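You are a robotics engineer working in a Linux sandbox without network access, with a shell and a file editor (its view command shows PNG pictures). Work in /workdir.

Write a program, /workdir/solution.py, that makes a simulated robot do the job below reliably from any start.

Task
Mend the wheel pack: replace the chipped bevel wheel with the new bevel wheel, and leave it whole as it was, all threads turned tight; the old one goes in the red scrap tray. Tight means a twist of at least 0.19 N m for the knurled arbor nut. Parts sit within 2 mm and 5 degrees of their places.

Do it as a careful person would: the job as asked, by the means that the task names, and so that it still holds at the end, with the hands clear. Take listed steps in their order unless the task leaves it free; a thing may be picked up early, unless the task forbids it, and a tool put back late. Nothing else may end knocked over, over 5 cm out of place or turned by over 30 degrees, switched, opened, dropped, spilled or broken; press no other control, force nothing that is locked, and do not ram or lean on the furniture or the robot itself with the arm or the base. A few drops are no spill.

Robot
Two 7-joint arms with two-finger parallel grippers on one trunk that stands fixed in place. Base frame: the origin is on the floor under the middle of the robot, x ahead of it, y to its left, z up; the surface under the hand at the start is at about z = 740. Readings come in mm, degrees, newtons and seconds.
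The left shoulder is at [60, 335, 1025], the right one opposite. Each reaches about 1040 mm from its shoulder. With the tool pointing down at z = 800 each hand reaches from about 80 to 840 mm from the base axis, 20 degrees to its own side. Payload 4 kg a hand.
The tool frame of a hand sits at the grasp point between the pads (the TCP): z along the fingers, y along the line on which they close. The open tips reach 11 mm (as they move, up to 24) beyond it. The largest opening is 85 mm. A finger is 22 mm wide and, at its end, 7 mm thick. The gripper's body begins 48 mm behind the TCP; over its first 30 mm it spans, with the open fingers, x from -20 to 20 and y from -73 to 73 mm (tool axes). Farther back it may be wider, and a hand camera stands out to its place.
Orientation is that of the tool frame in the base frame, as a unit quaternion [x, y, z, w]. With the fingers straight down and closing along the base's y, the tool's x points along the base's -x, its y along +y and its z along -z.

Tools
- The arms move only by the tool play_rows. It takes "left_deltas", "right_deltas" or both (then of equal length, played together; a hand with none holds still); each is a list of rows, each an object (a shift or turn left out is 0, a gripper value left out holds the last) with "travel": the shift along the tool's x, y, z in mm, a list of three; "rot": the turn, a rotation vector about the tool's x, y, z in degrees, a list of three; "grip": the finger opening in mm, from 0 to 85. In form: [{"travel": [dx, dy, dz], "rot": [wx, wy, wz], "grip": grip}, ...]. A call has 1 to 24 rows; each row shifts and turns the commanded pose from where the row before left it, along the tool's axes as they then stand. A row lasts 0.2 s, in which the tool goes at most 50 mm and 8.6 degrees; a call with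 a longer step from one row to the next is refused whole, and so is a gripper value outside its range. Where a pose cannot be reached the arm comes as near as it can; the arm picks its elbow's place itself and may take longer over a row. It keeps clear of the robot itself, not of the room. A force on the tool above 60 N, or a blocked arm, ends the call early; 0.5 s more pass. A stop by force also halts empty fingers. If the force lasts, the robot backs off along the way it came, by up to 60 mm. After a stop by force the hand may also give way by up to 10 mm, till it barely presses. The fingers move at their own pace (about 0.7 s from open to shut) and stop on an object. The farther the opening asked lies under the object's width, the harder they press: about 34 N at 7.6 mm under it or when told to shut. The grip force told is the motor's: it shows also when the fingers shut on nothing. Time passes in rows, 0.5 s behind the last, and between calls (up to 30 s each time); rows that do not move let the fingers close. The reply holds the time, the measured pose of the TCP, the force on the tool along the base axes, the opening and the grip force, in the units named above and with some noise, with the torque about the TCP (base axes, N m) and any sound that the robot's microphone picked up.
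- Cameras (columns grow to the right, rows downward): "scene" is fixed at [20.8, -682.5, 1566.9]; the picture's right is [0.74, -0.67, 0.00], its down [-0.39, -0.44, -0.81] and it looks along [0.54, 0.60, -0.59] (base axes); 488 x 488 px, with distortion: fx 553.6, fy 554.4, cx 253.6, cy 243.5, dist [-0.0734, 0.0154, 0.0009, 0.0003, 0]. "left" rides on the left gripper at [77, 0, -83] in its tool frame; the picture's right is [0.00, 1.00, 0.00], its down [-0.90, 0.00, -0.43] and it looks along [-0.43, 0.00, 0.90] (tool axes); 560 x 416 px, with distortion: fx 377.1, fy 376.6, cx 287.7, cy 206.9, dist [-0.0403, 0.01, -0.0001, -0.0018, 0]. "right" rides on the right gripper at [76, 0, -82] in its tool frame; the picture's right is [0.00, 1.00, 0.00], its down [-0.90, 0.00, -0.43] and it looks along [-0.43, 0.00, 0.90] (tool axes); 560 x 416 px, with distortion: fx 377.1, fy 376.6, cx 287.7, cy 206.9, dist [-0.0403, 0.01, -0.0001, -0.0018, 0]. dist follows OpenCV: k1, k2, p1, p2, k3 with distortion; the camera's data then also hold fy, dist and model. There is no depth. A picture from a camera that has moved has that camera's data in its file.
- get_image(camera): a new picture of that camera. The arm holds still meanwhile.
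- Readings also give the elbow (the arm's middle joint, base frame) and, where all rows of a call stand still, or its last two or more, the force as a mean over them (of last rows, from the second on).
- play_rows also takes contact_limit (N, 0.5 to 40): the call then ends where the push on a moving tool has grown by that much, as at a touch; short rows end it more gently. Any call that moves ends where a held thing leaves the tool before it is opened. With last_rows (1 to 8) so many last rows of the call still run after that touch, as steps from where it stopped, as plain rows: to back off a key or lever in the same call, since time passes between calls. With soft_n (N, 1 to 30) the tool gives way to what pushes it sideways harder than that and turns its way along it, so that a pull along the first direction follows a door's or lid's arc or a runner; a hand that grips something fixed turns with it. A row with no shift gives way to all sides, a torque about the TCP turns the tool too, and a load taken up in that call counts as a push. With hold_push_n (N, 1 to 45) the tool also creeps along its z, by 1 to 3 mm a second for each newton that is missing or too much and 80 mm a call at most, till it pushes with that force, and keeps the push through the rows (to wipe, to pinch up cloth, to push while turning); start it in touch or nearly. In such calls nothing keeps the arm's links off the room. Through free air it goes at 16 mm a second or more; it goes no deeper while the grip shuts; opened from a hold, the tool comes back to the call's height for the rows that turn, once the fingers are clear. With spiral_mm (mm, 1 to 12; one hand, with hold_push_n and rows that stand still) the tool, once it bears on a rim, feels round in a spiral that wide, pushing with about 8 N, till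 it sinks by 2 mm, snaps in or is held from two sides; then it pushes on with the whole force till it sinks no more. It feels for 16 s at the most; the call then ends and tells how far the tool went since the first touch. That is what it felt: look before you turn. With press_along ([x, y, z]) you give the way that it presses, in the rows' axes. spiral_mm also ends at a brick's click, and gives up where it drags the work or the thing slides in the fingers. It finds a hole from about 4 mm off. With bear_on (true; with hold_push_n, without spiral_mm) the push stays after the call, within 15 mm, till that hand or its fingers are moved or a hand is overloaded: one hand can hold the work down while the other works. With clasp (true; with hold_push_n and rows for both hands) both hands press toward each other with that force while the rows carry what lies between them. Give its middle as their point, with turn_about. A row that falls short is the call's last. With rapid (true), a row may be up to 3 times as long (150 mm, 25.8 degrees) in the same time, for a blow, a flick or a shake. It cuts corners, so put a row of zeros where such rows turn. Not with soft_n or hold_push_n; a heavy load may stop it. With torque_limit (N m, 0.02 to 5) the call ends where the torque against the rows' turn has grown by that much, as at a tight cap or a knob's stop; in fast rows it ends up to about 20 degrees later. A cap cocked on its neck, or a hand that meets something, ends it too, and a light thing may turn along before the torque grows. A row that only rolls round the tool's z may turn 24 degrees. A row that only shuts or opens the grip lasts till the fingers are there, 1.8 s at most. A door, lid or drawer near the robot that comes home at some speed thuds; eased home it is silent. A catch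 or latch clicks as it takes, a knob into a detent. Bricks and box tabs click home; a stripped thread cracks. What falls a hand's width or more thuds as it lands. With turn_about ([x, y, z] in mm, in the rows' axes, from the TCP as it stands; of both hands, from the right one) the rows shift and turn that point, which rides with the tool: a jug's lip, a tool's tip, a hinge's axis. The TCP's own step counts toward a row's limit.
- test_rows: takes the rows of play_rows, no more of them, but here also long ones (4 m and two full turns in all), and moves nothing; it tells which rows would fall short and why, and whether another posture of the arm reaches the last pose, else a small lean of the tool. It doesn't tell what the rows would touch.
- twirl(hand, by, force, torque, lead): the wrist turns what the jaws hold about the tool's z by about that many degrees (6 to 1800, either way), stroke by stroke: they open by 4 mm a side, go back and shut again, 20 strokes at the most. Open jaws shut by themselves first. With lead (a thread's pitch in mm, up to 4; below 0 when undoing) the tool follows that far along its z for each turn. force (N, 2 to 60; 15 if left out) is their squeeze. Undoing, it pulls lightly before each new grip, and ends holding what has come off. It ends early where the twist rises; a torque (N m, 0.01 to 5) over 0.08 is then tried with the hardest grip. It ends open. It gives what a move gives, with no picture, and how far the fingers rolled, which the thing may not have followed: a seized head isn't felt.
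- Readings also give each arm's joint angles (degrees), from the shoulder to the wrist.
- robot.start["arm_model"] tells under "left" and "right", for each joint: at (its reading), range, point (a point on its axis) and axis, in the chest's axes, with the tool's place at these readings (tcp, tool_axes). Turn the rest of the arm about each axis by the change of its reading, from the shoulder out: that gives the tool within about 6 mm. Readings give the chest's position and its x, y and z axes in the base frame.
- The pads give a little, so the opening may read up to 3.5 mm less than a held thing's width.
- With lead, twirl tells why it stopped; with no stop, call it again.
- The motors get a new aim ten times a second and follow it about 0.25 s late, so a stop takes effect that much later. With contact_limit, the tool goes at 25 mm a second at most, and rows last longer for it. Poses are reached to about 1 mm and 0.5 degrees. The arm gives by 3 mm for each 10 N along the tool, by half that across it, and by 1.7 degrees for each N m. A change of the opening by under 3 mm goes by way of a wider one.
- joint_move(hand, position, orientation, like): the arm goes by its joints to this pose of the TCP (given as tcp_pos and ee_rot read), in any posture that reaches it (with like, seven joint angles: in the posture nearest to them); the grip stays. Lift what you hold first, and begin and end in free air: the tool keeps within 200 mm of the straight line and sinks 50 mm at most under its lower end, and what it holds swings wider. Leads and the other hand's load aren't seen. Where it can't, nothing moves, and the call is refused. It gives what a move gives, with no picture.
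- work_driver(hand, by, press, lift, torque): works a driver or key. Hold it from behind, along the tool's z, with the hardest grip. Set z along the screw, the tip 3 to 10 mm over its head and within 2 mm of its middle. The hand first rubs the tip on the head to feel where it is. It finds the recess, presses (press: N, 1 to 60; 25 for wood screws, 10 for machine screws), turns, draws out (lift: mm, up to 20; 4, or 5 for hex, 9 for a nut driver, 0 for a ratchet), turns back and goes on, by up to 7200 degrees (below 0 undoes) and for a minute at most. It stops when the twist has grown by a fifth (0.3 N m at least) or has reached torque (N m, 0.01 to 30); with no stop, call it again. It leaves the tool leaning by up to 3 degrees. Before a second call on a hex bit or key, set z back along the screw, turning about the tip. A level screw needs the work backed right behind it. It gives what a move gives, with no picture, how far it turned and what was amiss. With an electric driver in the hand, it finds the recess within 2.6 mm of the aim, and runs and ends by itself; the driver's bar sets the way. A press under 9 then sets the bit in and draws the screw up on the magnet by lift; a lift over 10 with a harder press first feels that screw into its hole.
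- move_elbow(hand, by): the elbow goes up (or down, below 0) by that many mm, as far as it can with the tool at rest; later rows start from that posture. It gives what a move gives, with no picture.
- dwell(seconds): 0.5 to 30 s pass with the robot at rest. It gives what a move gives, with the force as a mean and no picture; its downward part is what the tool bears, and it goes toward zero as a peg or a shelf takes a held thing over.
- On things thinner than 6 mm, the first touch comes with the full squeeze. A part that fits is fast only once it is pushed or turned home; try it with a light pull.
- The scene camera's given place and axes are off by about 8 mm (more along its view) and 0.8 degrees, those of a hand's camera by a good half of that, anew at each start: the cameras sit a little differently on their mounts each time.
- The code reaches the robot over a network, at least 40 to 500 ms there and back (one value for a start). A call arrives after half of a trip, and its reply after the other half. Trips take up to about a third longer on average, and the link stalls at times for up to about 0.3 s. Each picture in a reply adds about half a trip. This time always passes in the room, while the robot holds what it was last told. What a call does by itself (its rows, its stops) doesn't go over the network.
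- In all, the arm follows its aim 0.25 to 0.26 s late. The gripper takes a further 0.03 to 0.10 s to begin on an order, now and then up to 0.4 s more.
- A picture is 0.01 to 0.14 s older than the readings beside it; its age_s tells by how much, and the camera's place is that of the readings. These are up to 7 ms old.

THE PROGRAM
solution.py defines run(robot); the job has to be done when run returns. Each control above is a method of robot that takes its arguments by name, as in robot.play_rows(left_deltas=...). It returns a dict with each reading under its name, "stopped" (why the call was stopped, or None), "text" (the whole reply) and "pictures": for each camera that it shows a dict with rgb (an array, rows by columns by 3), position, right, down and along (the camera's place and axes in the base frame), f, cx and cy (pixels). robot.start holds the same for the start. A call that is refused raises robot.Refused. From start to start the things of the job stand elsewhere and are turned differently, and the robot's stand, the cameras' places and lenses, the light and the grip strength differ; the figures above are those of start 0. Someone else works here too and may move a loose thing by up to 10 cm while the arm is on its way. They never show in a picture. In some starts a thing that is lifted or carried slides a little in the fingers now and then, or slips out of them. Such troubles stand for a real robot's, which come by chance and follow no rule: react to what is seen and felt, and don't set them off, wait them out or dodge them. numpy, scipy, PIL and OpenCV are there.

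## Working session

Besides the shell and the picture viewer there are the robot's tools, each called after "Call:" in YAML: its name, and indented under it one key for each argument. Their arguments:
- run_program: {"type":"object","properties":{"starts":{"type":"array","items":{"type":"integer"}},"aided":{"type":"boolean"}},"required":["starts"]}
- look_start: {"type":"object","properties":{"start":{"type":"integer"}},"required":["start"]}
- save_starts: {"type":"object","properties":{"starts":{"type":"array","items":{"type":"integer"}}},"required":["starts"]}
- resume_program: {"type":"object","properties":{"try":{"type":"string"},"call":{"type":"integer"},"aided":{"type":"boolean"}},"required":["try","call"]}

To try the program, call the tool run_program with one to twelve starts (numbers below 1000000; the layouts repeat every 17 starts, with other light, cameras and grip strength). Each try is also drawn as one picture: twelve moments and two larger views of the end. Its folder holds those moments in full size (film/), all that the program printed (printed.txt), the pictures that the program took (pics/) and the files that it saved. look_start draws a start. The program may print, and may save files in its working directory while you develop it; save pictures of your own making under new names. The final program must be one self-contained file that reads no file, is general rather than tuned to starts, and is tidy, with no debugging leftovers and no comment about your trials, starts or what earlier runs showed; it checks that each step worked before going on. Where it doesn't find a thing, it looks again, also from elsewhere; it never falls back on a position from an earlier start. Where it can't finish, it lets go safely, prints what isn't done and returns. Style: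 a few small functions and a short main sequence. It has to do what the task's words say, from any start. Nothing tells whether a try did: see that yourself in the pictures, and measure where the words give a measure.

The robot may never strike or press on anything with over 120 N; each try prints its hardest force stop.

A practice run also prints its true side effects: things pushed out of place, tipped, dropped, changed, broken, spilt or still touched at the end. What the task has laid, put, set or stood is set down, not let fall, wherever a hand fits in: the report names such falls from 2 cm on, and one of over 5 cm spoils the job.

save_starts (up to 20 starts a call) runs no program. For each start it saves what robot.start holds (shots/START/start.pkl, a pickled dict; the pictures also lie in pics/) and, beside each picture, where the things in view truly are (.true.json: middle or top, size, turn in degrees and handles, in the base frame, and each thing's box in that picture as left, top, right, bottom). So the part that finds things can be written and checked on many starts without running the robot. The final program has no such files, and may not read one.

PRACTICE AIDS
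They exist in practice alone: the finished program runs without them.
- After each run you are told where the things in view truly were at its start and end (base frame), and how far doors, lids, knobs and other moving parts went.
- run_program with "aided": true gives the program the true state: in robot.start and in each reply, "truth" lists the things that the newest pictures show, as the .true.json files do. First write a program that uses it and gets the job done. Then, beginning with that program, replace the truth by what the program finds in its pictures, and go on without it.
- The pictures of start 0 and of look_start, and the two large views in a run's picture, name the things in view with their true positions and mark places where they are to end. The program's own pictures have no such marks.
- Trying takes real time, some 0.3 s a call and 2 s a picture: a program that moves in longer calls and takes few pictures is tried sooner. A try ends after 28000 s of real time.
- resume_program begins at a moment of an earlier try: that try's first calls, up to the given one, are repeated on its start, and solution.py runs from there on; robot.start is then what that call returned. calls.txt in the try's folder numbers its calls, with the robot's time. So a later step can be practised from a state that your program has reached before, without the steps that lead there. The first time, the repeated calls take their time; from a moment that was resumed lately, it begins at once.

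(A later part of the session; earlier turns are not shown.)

```bash
cd /workdir && sed -n 400,800p core.py
```

```text
def sighting(view, foot):
    """A picture and where its camera saw the top of the pack, in the camera's own axes."""
    return view.picture, view.axes @ (foot + UP * 165 - view.place)


def reconcile(sightings):
    """The camera's correction and the pack's foot that explain all sightings, and the misfit."""
    def errors(x):
        result = [x[:6] / [4, 4, 6, .4, .4, .4]]
        for picture, seen in sightings:
            place, axes = corrected(picture, x[:6])
            point = axes @ (np.r_[x[6:], BENCH + 165] - place)
            result += [(point[:2] / point[2] - seen[:2] / seen[2]) / .0015, [(point[2] / seen[2] - 1) / .006]]
        return np.concatenate(result)
    best = least_squares(errors, np.r_[np.zeros(6), sightings[0][0]['position'][:2]])
    return best.x[:6], np.r_[best.x[6:], BENCH], np.sqrt(np.mean(best.fun[6:] ** 2))


def free_spots(hand, tilt=0):
    """Places on the bare bench, before the pack and well apart, where this hand can lay parts; the best first."""
    middle = hand.arbor + [-110, 90 * hand.sign, 0]
    view = hand.look_down(middle, 490)
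    places = grid(middle, 260, 10)
    bare = np.min([view.share('bench', places, ring(r)) for r in (10, 30, 50, 70)], axis=0)
    out, gap = apart(places, hand.shoulder) - 310 * np.sin(np.radians(tilt)), apart(places, hand.arbor)
    excess = np.array([380 - out, out - 620, 175 - gap, places[:, 0] - hand.arbor[0] + 30])
    cost = gap + 1000 * (1 - bare) + 5 * np.maximum(excess, 0).sum(0)
    spots = []
    for _ in range(7):
        spots.append(places[cost.argmin()])
        cost += 15 * np.maximum(100 - apart(places, spots[-1]), 0)
    return spots


def hold(part):
    """Where the part's foot lies in the tool frame when it is held as planned."""
    tips = np.sqrt(57.15 ** 2 - (part.width / 2 - 5.46) ** 2) - 32.53
    return np.array([part.aside, 0, tips]) - attitude(0, part.tilt).inv().apply(UP * part.tip)


def tcp_for(part, foot, heading, in_hand=None):
    return foot - attitude(heading, part.tilt).apply(hold(part) if in_hand is None else in_hand)


def wide(part):
    """The opening with which the fingers come and go; the long spacer is reached inside the cup wheel."""
    return part.width + 9 if part is LONG else min(part.width + 18, 85)


def awkwardness(hand, part, foot, heading, view=None):
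    """The strain of gripping a part on the bench that way; more if a view shows things where the fingers go."""
    strain = hand.strain(tcp_for(part, foot, heading), heading, part.tilt)
    if view is None:
        return strain
    sides = [along(heading + 90) * s * (part.width / 2 + d) for s in (-1, 1) for d in (16, 28)]
    return strain + 80 * (1 - view.share('bench', foot + sides, ring(8, 8, 8)).mean())


def best_heading(hand, part, foot, view=None):
    return min(hand.headings(foot), key=lambda heading: awkwardness(hand, part, foot, heading, view))


def measure_hold(hand, part):
    """Where the held part's foot really lies in the tool frame."""
    turn = attitude(hand.heading, hand.tilt, hand.roll)
    foot, quality = hand.look().fit(part, hand.pos + turn.apply(hold(part)) - UP * 3, 11, 10)
    return turn.inv().apply(foot - hand.pos) * [1, 0, 1] if quality > .25 else hold(part)


def leaning(part, tilt):
    return part._replace(tilt=tilt, aside=-tilt / 7)


def grips_on_stray(hand, part, place, view):
    """The part's exact place, and ways to grip it there, the best first: (grip, heading, tilt to set it down)."""
    if view.confirm(part, place) is not None:
        grip = part._replace(tip=max(part.tip, 5))
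        ways = [(leaning(grip, tilt), heading, tilt, 0) for tilt in (-20, 50) for heading in hand.headings(place)[::2]]
    else:
        view = hand.look_down(place, back=170)
        place, _, axis = view.fit_lying(part, place)
        ways = []
        for quarter, width in enumerate((part.width, part.height) * 2):
            grip = part._replace(width=width, tip=part.width / 2 - 8)
            heading = hand.bearing(place) + wrap(axis + 90 * quarter - hand.bearing(place))
            ways += [(leaning(grip, tilt), heading, end, 60 * (quarter % 2) + abs(tilt + 20) / 4)
                     for tilt, end in ((-20, 40), (0, 60), (50, -10))]
    ways.sort(key=lambda way: awkwardness(hand, way[0], place, way[1], view) + way[3])
    return place, [(g, h, end) for g, h, end, _ in ways if hand.fits(tcp_for(g, place, h), h, g.tilt)]


def take_stray(hand, part, place, view):
    """Lift a part that lies on its side, far off or close to the pack, so that it can be set down upright."""
    place, ways = grips_on_stray(hand, part, place, view)
    for grip, heading, tilt in ways[:4]:
        tcp = tcp_for(grip, place, heading)
        reach_over(hand, grip, place, heading, min(grip.width + 20, 85))
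        if not hand.go(tcp + UP * 40, step=10, contact_limit=5):
            hand.settle(tcp + UP * 35, heading, grip.tilt, within=1.2)
            hand.go(tcp, step=4, contact_limit=5)
        if hand.pos[2] < tcp[2] + 4:
            hand.close_on(grip)
            hand.held = leaning(grip, tilt)
            return hand.rise()
    raise Missed(f'the fingers do not get at the {part.name}')


def approach(hand, part, foot, heading):
    """Bring the open fingers around a part, looking on the way; tells whether that worked."""
    reach_over(hand, part, foot, heading, wide(part))
    for height, allowed in ((45, 8), (part.height - part.tip + 4, 2)):
        hand.settle(tcp_for(part, foot, heading) + UP * height, heading, part.tilt, within=height / 30)
        seen = hand.look().confirm(part, foot)
        if seen is None or apart(seen, foot) > allowed:
            return False
        foot = seen
    tcp = tcp_for(part, foot, heading)
    hand.go(tcp, step=4, contact_limit=6)
    return hand.pos[2] < tcp[2] + 2.5


def take_from_bench(hand, part, place):
    """Find a part on the bench, grip it and lift it; one that lies awkwardly is first stood on a free spot."""
    for _ in range(8):
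        place, view = search(hand, part, put_aside(hand) if hand.held else place)
        heading = best_heading(hand, part, place, view)
        fallen = part in SPACERS and view.confirm(part, place) is None
        cramped = part.tilt == 0 and not hand.fits(tcp_for(part, place, heading), heading, 0)
        if fallen or cramped:
            take_stray(hand, part, place, view)
        elif approach(hand, part, place, heading):
            hand.close_on(part)
            return hand.rise()
    raise Trouble(f'the {part.name} could not be gripped')


def reach_over(hand, part, foot, heading, grip=None):
    """Travel, high above everything, till the tool is over the place where it holds a part at `foot`."""
    hand.rise()
    hand.go(tcp_for(part, foot, heading) * FLAT + UP * TRAVEL, heading, part.tilt, step=35, grip=grip)


def on_arbor(hand, height):
    return hand.arbor * FLAT + UP * height


def reach_onto_arbor(hand, part, heading):
    """Bring the open fingers around the topmost part of the pack; gives the TCP's place."""
    tcp = tcp_for(part, on_arbor(hand, part.seat), heading)
    reach_over(hand, part, hand.arbor, heading, wide(part))
    hand.settle(tcp + UP * 22, heading, part.tilt)
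    hand.go(tcp, step=4, contact_limit=6)
    if hand.pos[2] > tcp[2] + 4:
        raise Missed(f'the fingers met something over the {part.name}')
    return tcp


def take_from_arbor(hand, part):
    """Grip the topmost part of the pack and draw it off the arbor."""
    if part is NUT:
        return unscrew(hand)
    tcp = reach_onto_arbor(hand, part, hand.bearing(hand.arbor))
    hand.close_on(part)
    for _ in range(4):
        if not hand.rise(tcp[2] + ARBOR_TOP + 16 - part.seat, step=5, contact_limit=15):
            return hand.rise()
    raise Trouble(f'the {part.name} is stuck on the arbor')


def set_down(hand, part, foot):
    """Lower the held part till it stands, let go and withdraw."""
    tcp = tcp_for(part, foot, hand.heading)
    hand.go(tcp + UP * 45, step=30)
    hand.go(tcp - UP * 8, step=4, contact_limit=4)
    if hand.pos[2] > tcp[2] + 15:
        raise Trouble(f'something is in the way of the {part.name}')
    hand.open(wide(part))
    hand.rise()


def put_aside(hand):
    """Set what the hand holds on a free spot, and give that spot."""
    part = hand.held
    spot = free_spots(hand, part.tilt)[0]
    reach_over(hand, part, spot, best_heading(hand, part, spot))
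    set_down(hand, part, spot)
    return spot


def lay_on_bench(hand, part, spots):
    """Set the held part down on the first spot that is seen to be bare, and give that spot."""
    while spots:
        spot = spots.pop(0)
        reach_over(hand, part, spot, best_heading(hand, part, spot))
        if hand.look().share('bench', spot, np.vstack([ring(r) for r in (10, 25, 40)]))[0] > .75:
            set_down(hand, part, spot)
            return spot
    raise Trouble(f'there is no room on the bench for the {part.name}')


def lay_in_tray(hand, part, tray):
    """Set the held wheel down in the tray, once the tray's floor shows around it."""
    for _ in range(4):
        reach_over(hand, part, tray, best_heading(hand, part, tray))
        hand.go(tcp_for(part, tray, hand.heading) + UP * 50, step=30)
        rim = ring(60, 4)
        if hand.look().share('red', tray, rim[rim @ along(hand.heading) > 40])[0] > .8:
            set_down(hand, part, tray + UP * 4)
            if hand.look().share('red', tray, ring(25, 12))[0] > .7:
                raise Lost(f'the {part.name} does not show in the tray')
            return
        tray, _ = search(hand, TRAY, tray)
    raise Trouble('the tray does not stay in its place')


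def thread_on(hand, part, heading):
    """Feed the held part's bore over the arbor's end; gives the TCP's height where it entered."""
    top = on_arbor(hand, ARBOR_TOP)
    reach_over(hand, part, top, heading)
    for ahead, aside in ((0, 0), (0, 0), (2.5, 0), (-2.5, 0), (0, 2), (0, -2), (5, 0), (-5, 0)):
        hand.go(tcp_for(part, top + UP * 20, heading), heading, part.tilt, step=20)
        tcp = tcp_for(part, top, heading, measure_hold(hand, part))
        hand.settle(tcp + UP * 5 + along(heading) * ahead + along(heading + 90) * aside, heading, part.tilt)
        hand.go(hand.pos - UP * 18, step=2, contact_limit=6)
        if hand.pos[2] < tcp[2] - 4.5:
            return tcp[2]
    raise Trouble(f'the {part.name} does not go on the arbor')


def put_on_arbor(hand, part):
    """Slide the held part down the arbor to its seat, let go and withdraw."""
    seated = thread_on(hand, part, hand.bearing(hand.arbor)) - ARBOR_TOP + part.seat
    for limit, slack in ((5, 2.5), (6, 2.5), (8, 2.5), (10, 8)):
        hand.go(hand.pos * FLAT + UP * (seated - 8), step=5, contact_limit=limit)
        if hand.pos[2] < seated + slack:
            hand.open(wide(part))
            return hand.rise(step=20)
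    raise Trouble(f'the {part.name} does not slide down to its seat')


def roll(angle):
    """Rows that turn the tool about its own axis, following the nut's thread."""
    n = int(np.ceil(abs(angle) / 12))
    return [{'rot': [0, 0, angle / n], 'travel': [0, 0, PITCH * angle / 360 / n]}] * n


def regrip_nut(hand, heading, strokes):
    """Take a new grip on the nut where it stands so many strokes above its seat."""
    foot = on_arbor(hand, NUT.seat + np.clip(strokes * PITCH * STROKE / 360, 0, THREAD))
    hand.open(NUT.width + 10)
    hand.settle(tcp_for(NUT, foot, heading), heading, 0, within=1.2)
    hand.close_on(NUT)


def unscrew(hand):
    """Turn the nut, stroke by stroke, until a light pull lifts it off."""
    heading = hand.bearing(hand.arbor) - STROKE / 2
    reach_onto_arbor(hand, NUT, heading)
    for stroke in range(24):
        regrip_nut(hand, heading, stroke)
        hand.play(roll(-STROKE))
        if not hand.go(hand.pos + UP * 12, step=2, contact_limit=6):
            return hand.rise()
    raise Trouble('the nut does not come off')


def screw_on(hand, nut):
    """Put the held nut on the arbor, run it down, see that it is on its seat and turn it tight."""
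    heading = hand.bearing(hand.arbor) + STROKE / 2
    thread_on(hand, nut, heading)
    for stroke in range(24):
        regrip_nut(hand, heading, THREAD / PITCH * 360 / STROKE - stroke)
        if stroke < 2:
            hand.go(hand.pos - UP * 6, step=1, contact_limit=3)
        if hand.play(roll(STROKE), torque_limit=.15):
            seen, _ = hand.look().fit(nut, on_arbor(hand, nut.seat), 7)
            if apart(seen, hand.arbor) > 1.8:
                break
            for _ in range(12):
                hand.play(roll(2) + [{}, {}])
                if hand.twist > TIGHT:
                    hand.open(wide(nut))
                    return hand.rise()
    hand.open(wide(nut))
    raise Lost('the nut does not run down to its seat')


def transfer(hand, part, source, deliver, *args):
    """Fetch a part from the arbor (source None) or the bench and deliver it; go after it if it is lost."""
    for _ in range(8):
        try:
            if hand.held is not part and source is None:
                take_from_arbor(hand, part)
            elif hand.held is not part:
                take_from_bench(hand, part, source)
            return deliver(hand, part, *args)
        except OutOfReach as trouble:
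            print(f'{trouble}; trying again')
            hand.unfold()
        except Lost as loss:
            print(f'{loss}; trying again')
            over_arbor = apart(hand.pos, hand.arbor) < 25 and not isinstance(loss, Missed)
            source = None if over_arbor else hand.pos * FLAT + UP * BENCH
            hand.open(wide(part))
    raise Trouble(f'the {part.name} keeps getting lost')


def scrap(hand, tray):
    """Take the chipped wheel to the tray; if it falls in on the way and can't be gripped there, it stays."""
    try:
        transfer(hand, OLD, None, lay_in_tray, tray)
    except NotFound:
        if hand.look_down(tray).share('red', tray, grid(UP * 4, 45, 9))[0] > .7:
            raise


def mend(left, right, to_do):
    for hand in (left, right):
        hand.unfold()
    calibrate(left, left.arbor)
    wheel, _ = search(left, NEW, left.arbor + [-80, 170, 0])
    left.rest()
    calibrate(right, left.arbor)
    tray, _ = search(right, TRAY, right.arbor + [0, -250, 0])
    right.rest()
    near = left if left.arbor[1] > 0 else right
    spots = free_spots(near)
    laid = {part: transfer(near, part, None, lay_on_bench, spots) for part in (NUT, LONG, CUP, MID)}
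    near.rest()
    scrap(right, tray)
    right.rest()
    to_do.pop(0)
    transfer(left, NEW, wheel, put_on_arbor)
    left.rest()
    to_do.pop(0)
    for part in (MID, CUP, LONG):
        transfer(near, part, laid[part], put_on_arbor)
    transfer(near, NUT, laid[NUT], screw_on)
    near.rest()


def let_go(hand):
    """Leave what the hand holds on the arbor or on the bench, and clear away."""
    part = hand.held
    try:
        if part and apart(hand.pos, hand.arbor) < 25 and hand.pos[2] < tcp_for(part, UP * ARBOR_TOP, 0)[2] - 4:
            hand.go(tcp_for(part, on_arbor(hand, part.seat), hand.heading), step=4, contact_limit=4)
            hand.open(wide(part))
        elif part:
            put_aside(hand)
        hand.rest()
    except Trouble as trouble:
        print(f'while clearing away, {trouble}')


def run(robot):
    left, right = Hand(robot, 'left'), Hand(robot, 'right')
    to_do = ['chipped wheel into the tray', 'new wheel onto the arbor', 'pack whole and nut tight']
    try:
        mend(left, right, to_do)
        print('The wheel pack is mended.')
    except (Trouble, robot.Refused) as trouble:
        print(f'Stopped: {trouble}. Not done: {", ".join(to_do)}.')
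        for hand in (left, right):
            let_go(hand)
```

```bash
cd /workdir && cat tail.py drop.py sm.sh tt.sh fk.py dat2.py mont.py; ls; ls runs | tail -30
```

```text
# ---- practice only ----
import pickle as _pk, functools as _ft, traceback as _tb
np.set_printoptions(suppress=True, precision=1, linewidth=200)
_LOG, _TRUE, _S = [], {}, {'n': 0, 't': 0, 'stack': []}
_NAMES = {'arbor nut': 'knurled arbor nut', 'new bevel wheel': 'bevel wheel', 'wheel pack': 'flute wheel'}
def _foot(thing):
    o = _TRUE.get(_NAMES.get(thing.name, thing.name))
    if o is None: return np.full(3, np.nan)
    return np.r_[o['centre'][:2], BENCH if thing in (PACK, TRAY) else o['foot_top_z'][0]]
def _tilt(thing): return _TRUE.get(_NAMES.get(thing.name, thing.name), {}).get('tilt')
def _p(*a): print(f"{_S['t']:.0f}", *a)
class _Proxy:
    def __init__(self, robot): self._r = robot; self.start = robot.start; self.Refused = robot.Refused
    def __getattr__(self, name):
        f = getattr(self._r, name)
        def call(**kw):
            r = f(**kw); _S['n'] += 1; _S['t'] = r.get('t') or _S['t']
            t = r.get('truth') or []
            if isinstance(t, dict): t = t['things']
            for o in t: _TRUE[o['name']] = o
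            if name == 'get_image':
                p = r['pictures'][kw['camera']]; p['n'] = _S['n']
                _LOG.append(dict(tag='/'.join(_S['stack']), side=kw['camera'], pic=p, truth=t, t=_S['t'], last=_S.get('last')))
            else:
                _S['last'] = {k: v for k, v in r.items() if k not in ('pictures', 'truth', 'text')}
                side = kw.get('hand') or ('left' if 'left_deltas' in kw else 'right')
                extra = [l[:130] for l in r['text'].split('\n') if not l.startswith(('left_', 'right_', 'chest', 't:')) and 'joints allow' not in l]
                _TR.write(f"{_S['n']} {_S['t']} {'/'.join(_S['stack'])} {side[0]} {np.array(r[side + '_tcp_pos'])} F{np.array(r[side + '_force'])} Tz {r[side + '_ft_torque'][2]} o{r[side + '_opening']} q{np.round(r[side + '_joint angles']).astype(int)} {[k for k in kw if 'limit' in k]} {extra}\n")
                odd = [e for e in extra if 'asked' not in e]
                if odd: _p('!!', _S['stack'][-1:], odd)
            return r
        return call
def _trace(name):
    f = globals()[name]
    def g(*a, **k):
        _S['stack'].append(name + ''.join(':' + x.name.split()[0] for x in a if isinstance(x, Thing)))
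        try:
            r = f(*a, **k)
            if name == 'calibrate': _p('calib', a[0].side, a[0].fix.round(2).tolist(), 'arbor', a[0].arbor, 'err', a[0].arbor - _foot(PACK))
            if name == 'reconcile' and len(a[0]) > 3: _p('misfit', round(r[2], 2))
            if name == 'grips_on_stray': _p('ways', r[0], [(g.width, g.tilt, round(h), t) for g, h, t in r[1][:3]], {k: v for k, v in _TRUE.get(_NAMES.get(a[1].name, a[1].name), {}).items() if k in ('centre', 'yaw', 'tilt')})
            if name == 'free_spots': _p('spots', [s[:2].round().tolist() for s in r])
            if name == 'measure_hold':
                h = a[0]; _p('hold', a[1].name, r - hold(a[1]), 'true', attitude(h.heading, h.tilt, h.roll).inv().apply(_foot(a[1]) - h.pos) - hold(a[1]), _tilt(a[1]))
            return r
        except Trouble as e:
            if not hasattr(e, 'told'): e.told = 1; _p('raised in', _S['stack'][-1], repr(e))
            raise
        finally: _S['stack'].pop()
    globals()[name] = g
for _n in 'calibrate reconcile search free_spots measure_hold take_from_bench take_from_arbor lay_on_bench lay_in_tray put_on_arbor take_stray grips_on_stray put_aside thread_on let_go unscrew screw_on'.split(): _trace(_n)
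_View = View.__init__
def _init(self, picture, fix): picture['fix'] = fix; _View(self, picture, fix)
View.__init__ = _init
_fit, _find = View.fit, View.find
def _fit2(self, thing, foot, *a, **k):
    r = _fit(self, thing, foot, *a, **k)
    if k.get('lying') is None: _p('  fit', self.picture['n'], _S['stack'][-1:], thing.name, r[0], 'q', round(float(r[1]), 2), 'moved', r[0] - foot, 'err', r[0] - _foot(thing))
    return r
def _find2(self, thing, *a, **k):
    r = _find(self, thing, *a, **k)
    _p('  find', self.picture['n'], thing.name, r, None if r is None else (r - _foot(thing), _tilt(thing))); return r
View.fit, View.find = _fit2, _find2
_fl = View.fit_lying
def _fl2(self, part, place):
    r = _fl(self, part, place); _p('  lying', part.name, r[0], round(float(r[1]), 2), r[2]); return r
View.fit_lying = _fl2
_run = run
def run(robot):
    global _TR
    _TR = open('trace.txt', 'w')
    try: _run(_Proxy(robot))
    except Exception: print(_tb.format_exc())
    finally:
        _TR.close()
        with open('log.pkl', 'wb') as f: _pk.dump(_LOG, f)
        print(' ' * 2500)


# ---- practice only: lay chosen parts on their sides on purpose to rehearse the recovery ----
_ro = reach_over
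_seen = {}
def reach_over(hand, part, foot, heading, grip=None):
    if hand.held and hand.held is part:
        _seen[part.name] = _seen.get(part.name, 0) + 1
        if (part, _seen[part.name]) in DROPS:
            rng = np.random.default_rng(int(abs(hand.arbor[0] * 1000)) + _S['n'])
            tilt, high = DROPS[part, _seen[part.name]]
            g = leaning(part, tilt)
            spot = free_spots(hand, 30)[rng.integers(3)] + np.r_[rng.uniform(-25, 25, 2), 0]
            hs = sorted(hand.headings(spot), key=lambda h: awkwardness(hand, g, spot, h))
            h = hs[rng.integers(6)]
            _ro(hand, g, spot, h)
            hand.go(tcp_for(g, spot, h) + UP * 70); hand.go(tcp_for(g, spot, h) + UP * high, step=4, contact_limit=4)
            _p('DROP', part.name, hand.pos, 'heading', round(h), 'from arbor', round(apart(hand.pos, hand.arbor)))
            hand.read(hand.robot.play_rows(**{hand.side + '_deltas': [{'grip': part.width + 18.}, {}, {}, {}]}))
            hand.held = None; hand.rise(); raise Lost('rehearsal')
    return _ro(hand, part, foot, heading, grip)
DROPS = {(LONG, 1): (62, 0), (MID, 1): (72, 25), (LONG, 3): (62, 0)}
#!/bin/bash
# usage: sm.sh runprefix [pattern]
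for d in runs/$1_*; do echo "== $d"; grep -E "${2:-raised|!!|Stopped|trying again|mended|Traceback|Error|clearing}" $d/printed.txt | sed 's/ *$//' | cut -c1-${3:-170} | uniq | head -${4:-14}; done
#!/bin/bash
# usage: tt.sh run pattern
grep -E "$2" runs/$1/trace.txt | sed "s/\['contact_limit'\]/CL/; s/\['torque_limit'\]/TL/; s/\[.stopped in row \([0-9]*\).*asked.*/stop\1/; s/ q\[[^]]*\]//; s/ \[\]//g; s/  */ /g" | cut -d' ' -f1,4- | cut -c1-150
import pickle, glob, re, numpy as np
from scipy.spatial.transform import Rotation as Rot
np.set_printoptions(suppress=True, precision=1, linewidth=200)
M = pickle.load(open('shots/0/start.pkl','rb'))['arm_model']
def fk(side, q):
    m = M[side]; P = np.array(m['point'], float); A = np.array(m['axis'], float); tcp = np.array(m['tcp'], float); T = np.array(m['tool_axes'], float)
    P = np.vstack([P, tcp])
    for i in range(7):
        R = Rot.from_rotvec(A[i] / np.linalg.norm(A[i]) * (q[i] - m['at'][i]), degrees=True)
        P[i + 1:] = R.apply(P[i + 1:] - P[i]) + P[i]; A[i + 1:] = R.apply(A[i + 1:]) if i < 6 else A[i + 1:]; T = R.apply(T)
    return P + [0, 0, 1024.6], A, T
def lines(d):
    for l in open(d + '/trace.txt'):
        m = re.match(r'(\d+) (\S+) (\S*) ([lr]) \[([^]]*)\].* q\[([^]]*)\]', l)
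        if m: yield int(m[1]), m[3], {'l': 'left', 'r': 'right'}[m[4]], np.array(m[5].split(), float), np.array(m[6].split(), float)
if __name__ == '__main__':
    import sys
    for d in sorted(glob.glob('runs/' + sys.argv[1])):
        try: rows = list(lines(d)); a = re.search(r'calib left .*arbor \[([^]]*)\]', open(d + '/printed.txt').read())[1]
        except Exception as e: continue
        a = np.array(a.split(), float)
        best = max(((fk(s, q)[0][3:6, 1].max(), n, tag, fk(s, q)[0][3], fk(s, q)[0][5], q) for n, tag, s, p, q in rows if s == 'left'), key=lambda r: r[0])
        q = np.array([r[4] for r in rows])
        print(d[5:], a[:2].round(), 'max y-arbor', round(best[0] - a[1]), best[1:], 'absmax', np.abs(q).max(0).astype(int))
import pickle, glob, re, numpy as np
from core import *
np.set_printoptions(suppress=True, precision=1, linewidth=200)
NAMES = {'arbor nut': 'knurled arbor nut', 'new bevel wheel': 'bevel wheel', 'wheel pack': 'flute wheel'}
BY = {t.name.split()[0]: t for t in (NUT, LONG, CUP, MID, NEW, OLD, TRAY, PACK)}
def runs(pat):
    for d in sorted(glob.glob('runs/' + pat)):
        try: L = pickle.load(open(d + '/log.pkl', 'rb'))
        except FileNotFoundError: continue
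        fix = {m[0]: np.array(eval(m[1])) for m in re.findall(r'calib (\w+) (\[[^]]*\])', open(d + '/printed.txt').read())}
        for e in L:
            e['fix'] = fix.get(e['side'], np.zeros(6)); e['true'] = {o['name']: o for o in e['truth']}
            m = re.findall(r':(\w+)', e['tag']); e['thing'] = BY[m[-1]] if m else None
        yield d, L
def view(e): return View(e['pic'], e['fix'])
def tfoot(e, t):
    o = e['true'].get(NAMES.get(t.name, t.name))
    return None if o is None else np.array(o['centre']) - UP * t.height / 2
def pose(e):
    s = e['side']; return np.array(e['last'][s + '_tcp_pos']), Rot.from_quat(e['last'][s + '_ee_rot'])
def draw(v, thing, foot, scale=1.5):
    im = cv2.resize((255 * (v.picture['rgb'] / 255.) ** .7).astype(np.uint8), None, fx=scale, fy=scale, interpolation=cv2.INTER_CUBIC)
    uv = np.dstack(np.meshgrid(np.arange(560.), np.arange(416.))).astype(np.float32)
    for a, b in v.sample(uv, (foot + np.vstack([ring(*c[:2]) for c in thing.edges]))[None])[0]:
        if np.isfinite(a + b): cv2.circle(im, (int(round((a + .5) * scale - .5)), int(round((b + .5) * scale - .5))), 1, (255, 0, 0), -1)
    return im
import sys, numpy as np
from PIL import Image, ImageDraw
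def montage(files, out, cols, scale=1.0, labels=None):
    ims=[Image.open(f).convert('RGB') if isinstance(f,str) else Image.fromarray(f) for f in files]
    ims=[i.resize((int(i.width*scale),int(i.height*scale)),Image.LANCZOS) for i in ims]
    w=max(i.width for i in ims); h=max(i.height for i in ims)
    rows=(len(ims)+cols-1)//cols
    M=Image.new('RGB',(w*cols,h*rows))
    for k,i in enumerate(ims):
        d=ImageDraw.Draw(i); d.text((3,3),str(labels[k]) if labels else str(k),fill=(255,255,0))
        M.paste(i,((k%cols)*w,(k//cols)*h))
    M.save(out)
if __name__=='__main__':
    montage(sys.argv[4:],sys.argv[1],int(sys.argv[2]),float(sys.argv[3]),[f[-22:] for f in sys.argv[4:]])
aided.py
core.py
dat2.py
data.py
drop.py
ex1.py
ex2.py
ex3.py
ex4.py
ex5.py
fk.py
geo.py
lib0.py
mont.py
old
pics
runs
shots
sm.sh
solution.py
start0
t1.py
t10.py
t11.py
t12.py
t13.py
t2.py
t3.py
t4.py
t5.py
t6.py
t7.py
t8.py
t9.py
tail.py
tt.sh
view
vis0.py
vis1.py
014_start30
014_start8
015_start11
015_start15
015_start19
015_start22
015_start30
015_start4
016_start11
016_start15
016_start19
016_start22
016_start30
016_start4
017_start0
017_start1
017_start12
017_start19
017_start30
017_start31
017_start5
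017_start6
018_start1
018_start13
018_start21
018_start28
018_start31
018_start5
018_start6
018_start7
```

```bash
cd /workdir && ./sm.sh 018 "raised|!!|Stopped|mended|Traceback|DROP|ways" 210 30
```

```text
== runs/018_start1
224 !! ['lay_on_bench:arbor'] ['stopped in row 10 (left hand): the held thing left the tool; the commanded pose is now the measured one']
224 raised in lay_on_bench:arbor Lost('the arbor nut slipped out of the fingers')
288 DROP long spacer [534.7 -90.7 773. ] heading 9 from arbor 170
292 raised in lay_on_bench:long Lost('rehearsal')
303 ways [544.4 -85.5 740. ] [(32, -20, -160, 40), (32, 50, 20, -10), (32, 0, 20, 60)] {'centre': [547.0, -93.0, 756.0], 'yaw': -77.0, 'tilt': 90}
377 DROP long spacer [469.  -83.5 772.4] heading 26 from arbor 183
382 raised in lay_on_bench:long Lost('rehearsal')
392 ways [479.3 -70.7 740. ] [(32, -20, -160, 40), (32, 0, 20, 60), (32, 0, -160, 60)] {'centre': [481.0, -78.0, 756.0], 'yaw': 116.0, 'tilt': 90}
519 DROP middle spacer [438.    4.6 786.2] heading 41 from arbor 138
524 raised in lay_on_bench:middle Lost('rehearsal')
545 raised in lay_on_bench:middle Trouble('there is no room on the bench for the middle spacer')
Stopped: there is no room on the bench for the middle spacer. Not done: chipped wheel into the tray, new wheel onto the arbor, pack whole and nut tight.
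== runs/018_start13
246 DROP long spacer [ 616.5 -110.8  775.2] heading -18 from arbor 152
250 raised in lay_on_bench:long Lost('rehearsal')
262 ways [639.8 -85.7 740. ] [] {'centre': [641.0, -85.0, 756.0], 'yaw': 66.0, 'tilt': 90}
262 raised in take_stray:long Missed('the fingers do not get at the long spacer')
295 ways [639.6 -85.7 740. ] [] {'centre': [641.0, -85.0, 756.0], 'yaw': 66.0, 'tilt': 90}
295 raised in take_stray:long Missed('the fingers do not get at the long spacer')
326 ways [640.5 -84.7 740. ] [(32, 50, -110, -10)] {'centre': [641.0, -85.0, 756.0], 'yaw': 66.0, 'tilt': 90}
376 ways [386.4  23.1 740. ] [(32, -20, -140, 40), (32, 0, -140, 60), (32, 0, 40, 60)] {'centre': [387.0, 24.0, 756.0], 'yaw': -53.0, 'tilt': 90}
501 DROP middle spacer [397.  -75.4 785. ] heading 41 from arbor 189
505 raised in lay_on_bench:middle Lost('rehearsal')
758 !! ['take_from_bench:arbor'] ['heard: thud', 'stopped in row 8 (left hand): the held thing left the tool; the commanded pose is now the measured one']
758 raised in take_from_bench:arbor Lost('the arbor nut slipped out of the fingers')
1028 raised in screw_on:arbor Lost('the nut does not run down to its seat')
1293 raised in screw_on:arbor Lost('the nut does not run down to its seat')
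1558 raised in screw_on:arbor Lost('the nut does not run down to its seat')
1818 raised in screw_on:arbor Lost('the nut does not run down to its seat')
2081 raised in screw_on:arbor Lost('the nut does not run down to its seat')
2343 raised in screw_on:arbor Lost('the nut does not run down to its seat')
2606 raised in screw_on:arbor Lost('the nut does not run down to its seat')
Stopped: the arbor nut keeps getting lost. Not done: pack whole and nut tight.
== runs/018_start21
255 DROP long spacer [502.4 -43.6 775.5] heading -48 from arbor 154
259 raised in lay_on_bench:long Lost('rehearsal')
270 ways [508.7 -54.2 740. ] [(32, -20, 130, 40), (32, -20, -50, 40), (32, 0, -50, 60)] {'centre': [509.0, -55.0, 756.0], 'yaw': -137.0, 'tilt': 90}
303 raised in put_aside Lost('the long spacer slipped out of the fingers')
334 ways [ 546.9 -127.9  740. ] [(32, 0, 10, 60), (32, -20, -80, 40), (32, 0, 100, 60)] {'centre': [549.0, -132.0, 756.0], 'yaw': -73.0, 'tilt': 90}
397 ways [613.3 146.9 740. ] [(32, 50, 40, -10), (32, -20, 220, 40)] {'centre': [620.0, 152.0, 756.0], 'yaw': 41.0, 'tilt': 90}
446 !! ['grips_on_stray:long'] ['right hand out of reach, approached as far as the arm can: row 4 (row 4: joint 6, 7 at its end (1 is at the shoulder); short by 32']
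446 raised in grips_on_stray:long OutOfReach('the right hand does not reach [305. -15. 982.]')
489 ways [495.3 -86.1 740. ] [(32, 0, -20, 60), (32, -20, 160, 40), (32, 0, 160, 60)] {'centre': [496.0, -87.0, 756.0], 'yaw': -111.0, 'tilt': 90}
506 raised in take_stray:long Missed('the fingers missed the long spacer')
520 ways [401.3 -55.2 740. ] [(32, -20, -20, 40), (32, 0, -20, 60), (32, -20, 160, 40)] {'centre': [402.0, -56.0, 756.0], 'yaw': -106.0, 'tilt': 90}
558 ways [604.8 139.  740. ] [(32, 50, 31, 50), (32, 50, 51, 50), (32, 50, 11, 50)] {'centre': [605.0, 139.0, 756.0], 'yaw': -5.0, 'tilt': 180}
596 ways [613.  147.9 740. ] [(32, 50, 31, 50), (32, 50, 51, 50), (32, 50, 11, 50)] {'centre': [614.0, 148.0, 756.0], 'yaw': 4.0, 'tilt': 180}
634 ways [613.9 148.6 740. ] [(32, 50, 31, 50), (32, 50, 51, 50), (32, 50, 11, 50)] {'centre': [615.0, 148.0, 756.0], 'yaw': 14.0, 'tilt': 180}
671 ways [613.7 149.4 740. ] [(32, 50, 31, 50), (32, 50, 51, 50), (32, 50, 11, 50)] {'centre': [615.0, 149.0, 756.0], 'yaw': 24.0, 'tilt': 180}
708 ways [615.7 148.7 740. ] [(32, 50, 31, 50), (32, 50, 51, 50), (32, 50, 11, 50)] {'centre': [616.0, 149.0, 756.0], 'yaw': 33.0, 'tilt': 179}
746 ways [615.4 150.8 740. ] [(32, 50, 31, 50), (32, 50, 51, 50), (32, 50, 11, 50)] {'centre': [616.0, 151.0, 756.0], 'yaw': 46.0, 'tilt': 179}
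782 ways [613.4 150.  740. ] [(32, 50, 51, 50), (32, 50, 31, 50), (32, 50, 11, 50)] {'centre': [614.0, 150.0, 756.0], 'yaw': 56.0, 'tilt': 180}
802 raised in take_from_bench:long Trouble('the long spacer could not be gripped')
Stopped: the long spacer could not be gripped. Not done: chipped wheel into the tray, new wheel onto the arbor, pack whole and nut tight.
== runs/018_start28
230 !! ['lay_on_bench:long'] ['heard: thud']
230 raised in lay_on_bench:long Lost('the long spacer slipped out of the fingers')
336 DROP middle spacer [370.5 157.9 784.4] heading 6 from arbor 258
339 raised in lay_on_bench:middle Lost('rehearsal')
537 DROP long spacer [571.2 121.5 775.9] heading 21 from arbor 144
541 raised in thread_on:long Lost('rehearsal')
552 ways [580.8 122.  740. ] [(32, 50, 30, -10), (32, -20, -60, 40), (32, -20, 210, 40)] {'centre': [585.0, 123.0, 756.0], 'yaw': -64.0, 'tilt': 90}
579 !! ['put_aside'] ['stopped in row 3 (right hand): the held thing left the tool; the commanded pose is now the measured one']
579 raised in put_aside Lost('the long spacer slipped out of the fingers')
590 ways [446.8 113.9 740. ] [(32, 0, 50, 60), (32, 50, 50, -10), (32, -20, 140, 40)] {'centre': [447.0, 113.0, 756.0], 'yaw': -41.0, 'tilt': 90}
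692 !! ['screw_on:arbor'] ['right hand out of reach, approached as far as the arm can: row 9 (row 9: joint 7 at its end (1 is at the shoulder); short by 1.0 m']
704 !! ['screw_on:arbor'] ['right hand out of reach, approached as far as the arm can: row 9 (row 9: joint 6, 7 at its end (1 is at the shoulder); short by 0.']
713 !! ['screw_on:arbor'] ['right hand out of reach, approached as far as the arm can: row 9 (row 9: joint 7 at its end (1 is at the shoulder); short by 0.0 m']
721 !! ['screw_on:arbor'] ['right hand out of reach, approached as far as the arm can: row 9 (row 9: joint 6, 7 at its end (1 is at the shoulder); short by 1.']
730 !! ['screw_on:arbor'] ['right hand out of reach, approached as far as the arm can: row 9 (row 9: joint 6, 7 at its end (1 is at the shoulder); short by 2.']
740 !! ['screw_on:arbor'] ['right hand out of reach, approached as far as the arm can: row 9 (row 9: joint 6, 7 at its end (1 is at the shoulder); short by 2.']
749 !! ['screw_on:arbor'] ['right hand out of reach, approached as far as the arm can: row 9 (row 9: joint 7 at its end (1 is at the shoulder); short by 0.0 m']
758 !! ['screw_on:arbor'] ['right hand out of reach, approached as far as the arm can: row 9 (row 9: joint 6, 7 at its end (1 is at the shoulder); short by 2.']
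768 !! ['screw_on:arbor'] ['right hand out of reach, approached as far as the arm can: row 9 (row 9: joint 7 at its end (1 is at the shoulder); short by 0.0 m']
777 !! ['screw_on:arbor'] ['right hand out of reach, approached as far as the arm can: row 9 (row 9: joint 6, 7 at its end (1 is at the shoulder); short by 1.']
785 !! ['screw_on:arbor'] ['right hand out of reach, approached as far as the arm can: row 9 (row 9: joint 6, 7 at its end (1 is at the shoulder); short by 2.']
795 !! ['screw_on:arbor'] ['right hand out of reach, approached as far as the arm can: row 9 (row 9: joint 7 at its end (1 is at the shoulder); short by 0.0 m']
804 !! ['screw_on:arbor'] ['right hand out of reach, approached as far as the arm can: row 9 (row 9: joint 6, 7 at its end (1 is at the shoulder); short by 2.']
814 !! ['screw_on:arbor'] ['right hand out of reach, approached as far as the arm can: row 9 (row 9: joint 7 at its end (1 is at the shoulder); short by 0.0 m']
The wheel pack is mended.
== runs/018_start31
217 DROP long spacer [ 408.  -145.2  773.6] heading -3 from arbor 263
221 raised in lay_on_bench:long Lost('rehearsal')
231 ways [ 421.3 -141.9  740. ] [(32, 0, 0, 60), (32, -20, -180, 40), (32, 0, -180, 60)] {'centre': [421.0, -150.0, 756.0], 'yaw': -91.0, 'tilt': 90}
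290 DROP long spacer [438.2 -21.3 774.1] heading 8 from arbor 174
294 raised in lay_on_bench:long Lost('rehearsal')
302 ways [440.7 -20.  740. ] [(32, -20, -80, 40), (32, 0, -80, 60), (32, -20, -170, 40)] {'centre': [448.0, -20.0, 756.0], 'yaw': -82.0, 'tilt': 90}
343 ways [ 511.3 -116.9  740. ] [(32, -20, -140, 40), (32, 0, -140, 60), (32, 50, 40, -10)] {'centre': [515.0, -123.0, 755.0], 'yaw': -45.0, 'tilt': 90}
447 DROP middle spacer [403.8 -18.7 785.7] heading 6 from arbor 207
450 raised in lay_on_bench:middle Lost('rehearsal')
587 !! ['search:cup'] ['left hand out of reach, approached as far as the arm can: row 7 (row 7: joint 6, 7 at its end (1 is at the shoulder); short by 9.0']
The wheel pack is mended.
== runs/018_start5
230 DROP long spacer [562.8  30.3 771.8] heading 5 from arbor 178
234 raised in lay_on_bench:long Lost('rehearsal')
244 ways [571.8  32.7 740. ] [(32, 0, 0, 60), (32, 50, 0, -10), (32, -20, 180, 40)] {'centre': [572.0, 33.0, 755.0], 'yaw': -87.0, 'tilt': 90}
298 !! ['free_spots'] ['right hand out of reach, approached as far as the arm can: row 9 (row 9: joint 6, 7 at its end (1 is at the shoulder); short by 18']
298 raised in free_spots OutOfReach('the right hand does not reach [ 411. -116. 1122.]')
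358 !! ['free_spots'] ['right hand out of reach, approached as far as the arm can: row 8 (row 8: joint 6, 7 at its end (1 is at the shoulder); short by 34']
358 raised in free_spots OutOfReach('the right hand does not reach [ 411. -116. 1122.]')
443 !! ['search:middle'] ['right hand out of reach, approached as far as the arm can: row 10 (row 10: joint 6, 7 at its end (1 is at the shoulder); short by ']
568 !! ['screw_on:arbor'] ['right hand out of reach, approached as far as the arm can: row 8 (row 8: joint 7 at its end (1 is at the shoulder); short by 0.0 m']
578 !! ['screw_on:arbor'] ['right hand out of reach, approached as far as the arm can: row 8 (row 8: joint 7 at its end (1 is at the shoulder); short by 1.0 m']
586 !! ['screw_on:arbor'] ['right hand out of reach, approached as far as the arm can: row 8 (row 8: joint 7 at its end (1 is at the shoulder); short by 1.0 m']
593 !! ['screw_on:arbor'] ['right hand out of reach, approached as far as the arm can: row 8 (row 8: joint 7 at its end (1 is at the shoulder); short by 0.0 m']
601 !! ['screw_on:arbor'] ['right hand out of reach, approached as far as the arm can: row 8 (row 8: joint 7 at its end (1 is at the shoulder); short by 1.0 m']
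610 !! ['screw_on:arbor'] ['right hand out of reach, approached as far as the arm can: row 9 (row 9: joint 7 at its end (1 is at the shoulder); short by 0.0 m']
618 !! ['screw_on:arbor'] ['right hand out of reach, approached as far as the arm can: row 8 (row 8: joint 7 at its end (1 is at the shoulder); short by 1.0 m']
628 !! ['screw_on:arbor'] ['right hand out of reach, approached as far as the arm can: row 8 (row 8: joint 7 at its end (1 is at the shoulder); short by 1.0 m']
637 !! ['screw_on:arbor'] ['right hand out of reach, approached as far as the arm can: row 8 (row 8: joint 7 at its end (1 is at the shoulder); short by 0.0 m']
644 !! ['screw_on:arbor'] ['right hand out of reach, approached as far as the arm can: row 8 (row 8: joint 7 at its end (1 is at the shoulder); short by 0.0 m']
653 !! ['screw_on:arbor'] ['right hand out of reach, approached as far as the arm can: row 9 (row 9: joint 7 at its end (1 is at the shoulder); short by 0.0 m']
661 !! ['screw_on:arbor'] ['right hand out of reach, approached as far as the arm can: row 8 (row 8: joint 7 at its end (1 is at the shoulder); short by 0.0 m']
671 !! ['screw_on:arbor'] ['right hand out of reach, approached as far as the arm can: row 9 (row 9: joint 7 at its end (1 is at the shoulder); short by 1.0 m']
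680 !! ['screw_on:arbor'] ['right hand out of reach, approached as far as the arm can: row 9 (row 9: joint 7 at its end (1 is at the shoulder); short by 0.0 m']
688 !! ['screw_on:arbor'] ['right hand out of reach, approached as far as the arm can: row 9 (row 9: joint 7 at its end (1 is at the shoulder); short by 0.0 m']
The wheel pack is mended.
== runs/018_start6
221 DROP long spacer [ 380.6 -130.   775.5] heading 16 from arbor 274
224 raised in lay_on_bench:long Lost('rehearsal')
235 ways [ 389.3 -124.3  740. ] [(32, -20, 10, 40), (32, 0, 10, 60), (32, -20, -170, 40)] {'centre': [389.0, -123.0, 756.0], 'yaw': -75.0, 'tilt': 90}
292 DROP long spacer [ 391.1 -119.9  772.8] heading -23 from arbor 260
296 raised in lay_on_bench:long Lost('rehearsal')
306 ways [ 395.2 -121.6  740. ] [(32, -20, -110, 40), (32, 0, -110, 60), (32, -20, 70, 40)] {'centre': [399.0, -123.0, 756.0], 'yaw': -113.0, 'tilt': 90}
349 ways [480.9 -97.3 740. ] [(32, -20, -140, 40), (32, 0, -140, 60), (32, 50, 40, -10)] {'centre': [485.0, -103.0, 755.0], 'yaw': -46.0, 'tilt': 90}
457 DROP middle spacer [ 472.  -114.2  786.3] heading 14 from arbor 194
461 raised in lay_on_bench:middle Lost('rehearsal')
603 !! ['take_from_bench:cup'] ['heard: thud']
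604 !! ['thread_on:cup'] ['stopped in row 3 (left hand): the held thing left the tool; the commanded pose is now the measured one']
604 raised in thread_on:cup Lost('the cup wheel slipped out of the fingers')
The wheel pack is mended.
== runs/018_start7
225 DROP long spacer [505.1 -72.1 773. ] heading -63 from arbor 212
228 raised in lay_on_bench:long Lost('rehearsal')
238 ways [511.8 -93.3 740. ] [(32, 0, -60, 60), (32, 50, -60, -10), (32, -20, -150, 40)] {'centre': [512.0, -94.0, 756.0], 'yaw': -153.0, 'tilt': 90}
259 !! ['free_spots'] ['left hand out of reach, approached as far as the arm can: row 11 (row 11: joint 6, 7 at its end (1 is at the shoulder); short by 1']
259 raised in free_spots OutOfReach('the left hand does not reach [ 404.   83. 1122.]')
264 !! ['free_spots'] ['left hand out of reach, approached as far as the arm can: row 7 (row 7: joint 6, 7 at its end (1 is at the shoulder); short by 27.']
264 raised in free_spots OutOfReach('the left hand does not reach [ 404.   83. 1122.]')
268 !! ['free_spots'] ['left hand out of reach, approached as far as the arm can: row 7 (row 7: joint 6, 7 at its end (1 is at the shoulder); short by 28.']
268 raised in free_spots OutOfReach('the left hand does not reach [ 404.   83. 1122.]')
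272 !! ['free_spots'] ['left hand out of reach, approached as far as the arm can: row 7 (row 7: joint 6, 7 at its end (1 is at the shoulder); short by 29.']
272 raised in free_spots OutOfReach('the left hand does not reach [ 404.   83. 1122.]')
276 !! ['free_spots'] ['left hand out of reach, approached as far as the arm can: row 7 (row 7: joint 6, 7 at its end (1 is at the shoulder); short by 27.']
276 raised in free_spots OutOfReach('the left hand does not reach [ 404.   83. 1122.]')
280 !! ['free_spots'] ['left hand out of reach, approached as far as the arm can: row 7 (row 7: joint 6, 7 at its end (1 is at the shoulder); short by 28.']
280 raised in free_spots OutOfReach('the left hand does not reach [ 404.   83. 1122.]')
284 !! ['free_spots'] ['left hand out of reach, approached as far as the arm can: row 7 (row 7: joint 6, 7 at its end (1 is at the shoulder); short by 27.']
284 raised in free_spots OutOfReach('the left hand does not reach [ 404.   83. 1122.]')
Stopped: the long spacer keeps getting lost. Not done: chipped wheel into the tray, new wheel onto the arbor, pack whole and nut tight.
289 !! ['free_spots'] ['left hand out of reach, approached as far as the arm can: row 7 (row 7: joint 6, 7 at its end (1 is at the shoulder); short by 28.']
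289 raised in free_spots OutOfReach('the left hand does not reach [ 404.   83. 1122.]')
```

```bash
cd /workdir && python fk.py '018_*'; python fk.py '017_*'
```

```text
018_start1 [555.  78.] max y-arbor 477 (178, 'take_from_bench:long/take_stray:long/grips_on_stray:long', array([ 369. ,  554.9, 1201.3]), array([ 450.3,  257.4, 1262.5]), array([ -34.,   66., -107.,  102.,   58.,   75.,   10.])) absmax [ 90  74 108 118 136 102 159]
018_start13 [555.  28.] max y-arbor 530 (132, 'take_from_bench:long/search:long', array([ 320.3,  557.3, 1265.1]), array([ 433.7,  264.2, 1271.8]), array([ -39.,   56., -100.,  104.,   35.,   76.,   56.])) absmax [ 95  90 100 125  90 105 157]
018_start21 [655. -22.] max y-arbor 374 (17, '', array([ 140.6,  336.8, 1437.6]), array([ 452.3,  352.1, 1399.3]), array([-1., 11.,  3., 86., -1., 83.,  4.])) absmax [ 98  90 146 112 147 117 175]
018_start28 [555. -21.] max y-arbor 408 (7, 'calibrate', array([ 364.3,  386.2, 1309.9]), array([ 573.4,  167.7, 1224.1]), array([ -9.,  48., -53.,  77.,   5.,  55.,  66.])) absmax [121  89 146 128 171 118 176]
018_start31 [605.  28.] max y-arbor 468 (174, 'take_from_bench:long/take_stray:long/grips_on_stray:long', array([ 325.6,  496.8, 1305.5]), array([ 431.8,  204.4, 1259.9]), array([-30.,  49., -89., 103.,  46.,  56.,   7.])) absmax [102  90 146 122 174 118 175]
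018_start5 [ 655. -122.] max y-arbor 477 (17, '', array([ 138.7,  345.1, 1437.7]), array([ 450.6,  354.8, 1399.7]), array([-7., 11., -4., 86.,  1., 83.,  2.])) absmax [109  87 146 118 172 118 176]
018_start6 [605.  28.] max y-arbor 505 (354, 'take_from_bench:long/search:long', array([ 359.3,  532.9, 1240.3]), array([ 397.1,  221.8, 1265.4]), array([ -32.,   60., -106.,  109.,   46.,   71.,   26.])) absmax [ 95  74 106 124 140 108 172]
018_start7 [655.  78.] max y-arbor 279 (139, '', array([ 254.4,  119.6, 1333.2]), array([ 449.6,  357.3, 1398.6]), array([  50.,   42.,  107.,   88.,  139., -104., -129.])) absmax [ 92  71 145 125 142 118 176]
017_start0 [555.  28.] max y-arbor 379 (115, '', array([ 276.8,  407.8, 1377. ]), array([ 229.2,  169.5, 1177.5]), array([-17.,  34., -84., 137., -57., -42.,  68.])) absmax [105  60  84 145  76  84 134]
017_start1 [555.  78.] max y-arbor 516 (155, 'take_from_bench:middle/search:middle', array([ 362. ,  593.9, 1152.8]), array([ 384.8,  300. , 1262.2]), array([ -39.,   73., -121.,  114.,   55.,   85.,   10.])) absmax [ 90  78 121 145 118 102 158]
017_start12 [655. -22.] max y-arbor 377 (1, '', array([ 138.7,  345.1, 1437.7]), array([ 450.6,  354.8, 1399.7]), array([-7., 11., -4., 86.,  1., 83.,  2.])) absmax [ 61  66  58 131  53 104  77]
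017_start19 [555.  78.] max y-arbor 443 (185, 'lay_on_bench:middle', array([ 254.2,  521.3, 1345.2]), array([ 435.8,  397.7, 1120.3]), array([-43.,  41., -48., 116.,  44.,  44., -42.])) absmax [ 84  73  86 141  66 105 149]
017_start30 [555.  28.] max y-arbor 494 (198, 'lay_on_bench:middle', array([ 276. ,  521.6, 1330.8]), array([ 440.5,  356.4, 1119.9]), array([-40.,  44., -54., 116.,  51.,  47., -48.])) absmax [ 67  65  77 142 125  90 159]
017_start31 [605.  28.] max y-arbor 422 (115, 'take_from_bench:long/search:long', array([ 263.6,  450.3, 1372.9]), array([ 389.6,  180.7, 1271.3]), array([-28.,  35., -80., 107.,  33.,  45.,  10.])) absmax [ 61  67  80 137  40 104  81]
017_start5 [ 656. -122.] max y-arbor 474 (1, '', array([ 139.4,  342.3, 1437.7]), array([ 451.3,  352.1, 1399.5]), array([-5., 11., -2., 86.,  0., 83.,  3.])) absmax [ 77  73  89 128 156 106 173]
017_start6 [605.  28.] max y-arbor 548 (109, 'lay_on_bench:long', array([ 367.4,  575.4, 1174.4]), array([ 286.8,  289.4, 1071.7]), array([-37.,  70., -83., 145., -36., -49.,  94.])) absmax [ 61  82 112 145 145 111 159]
```

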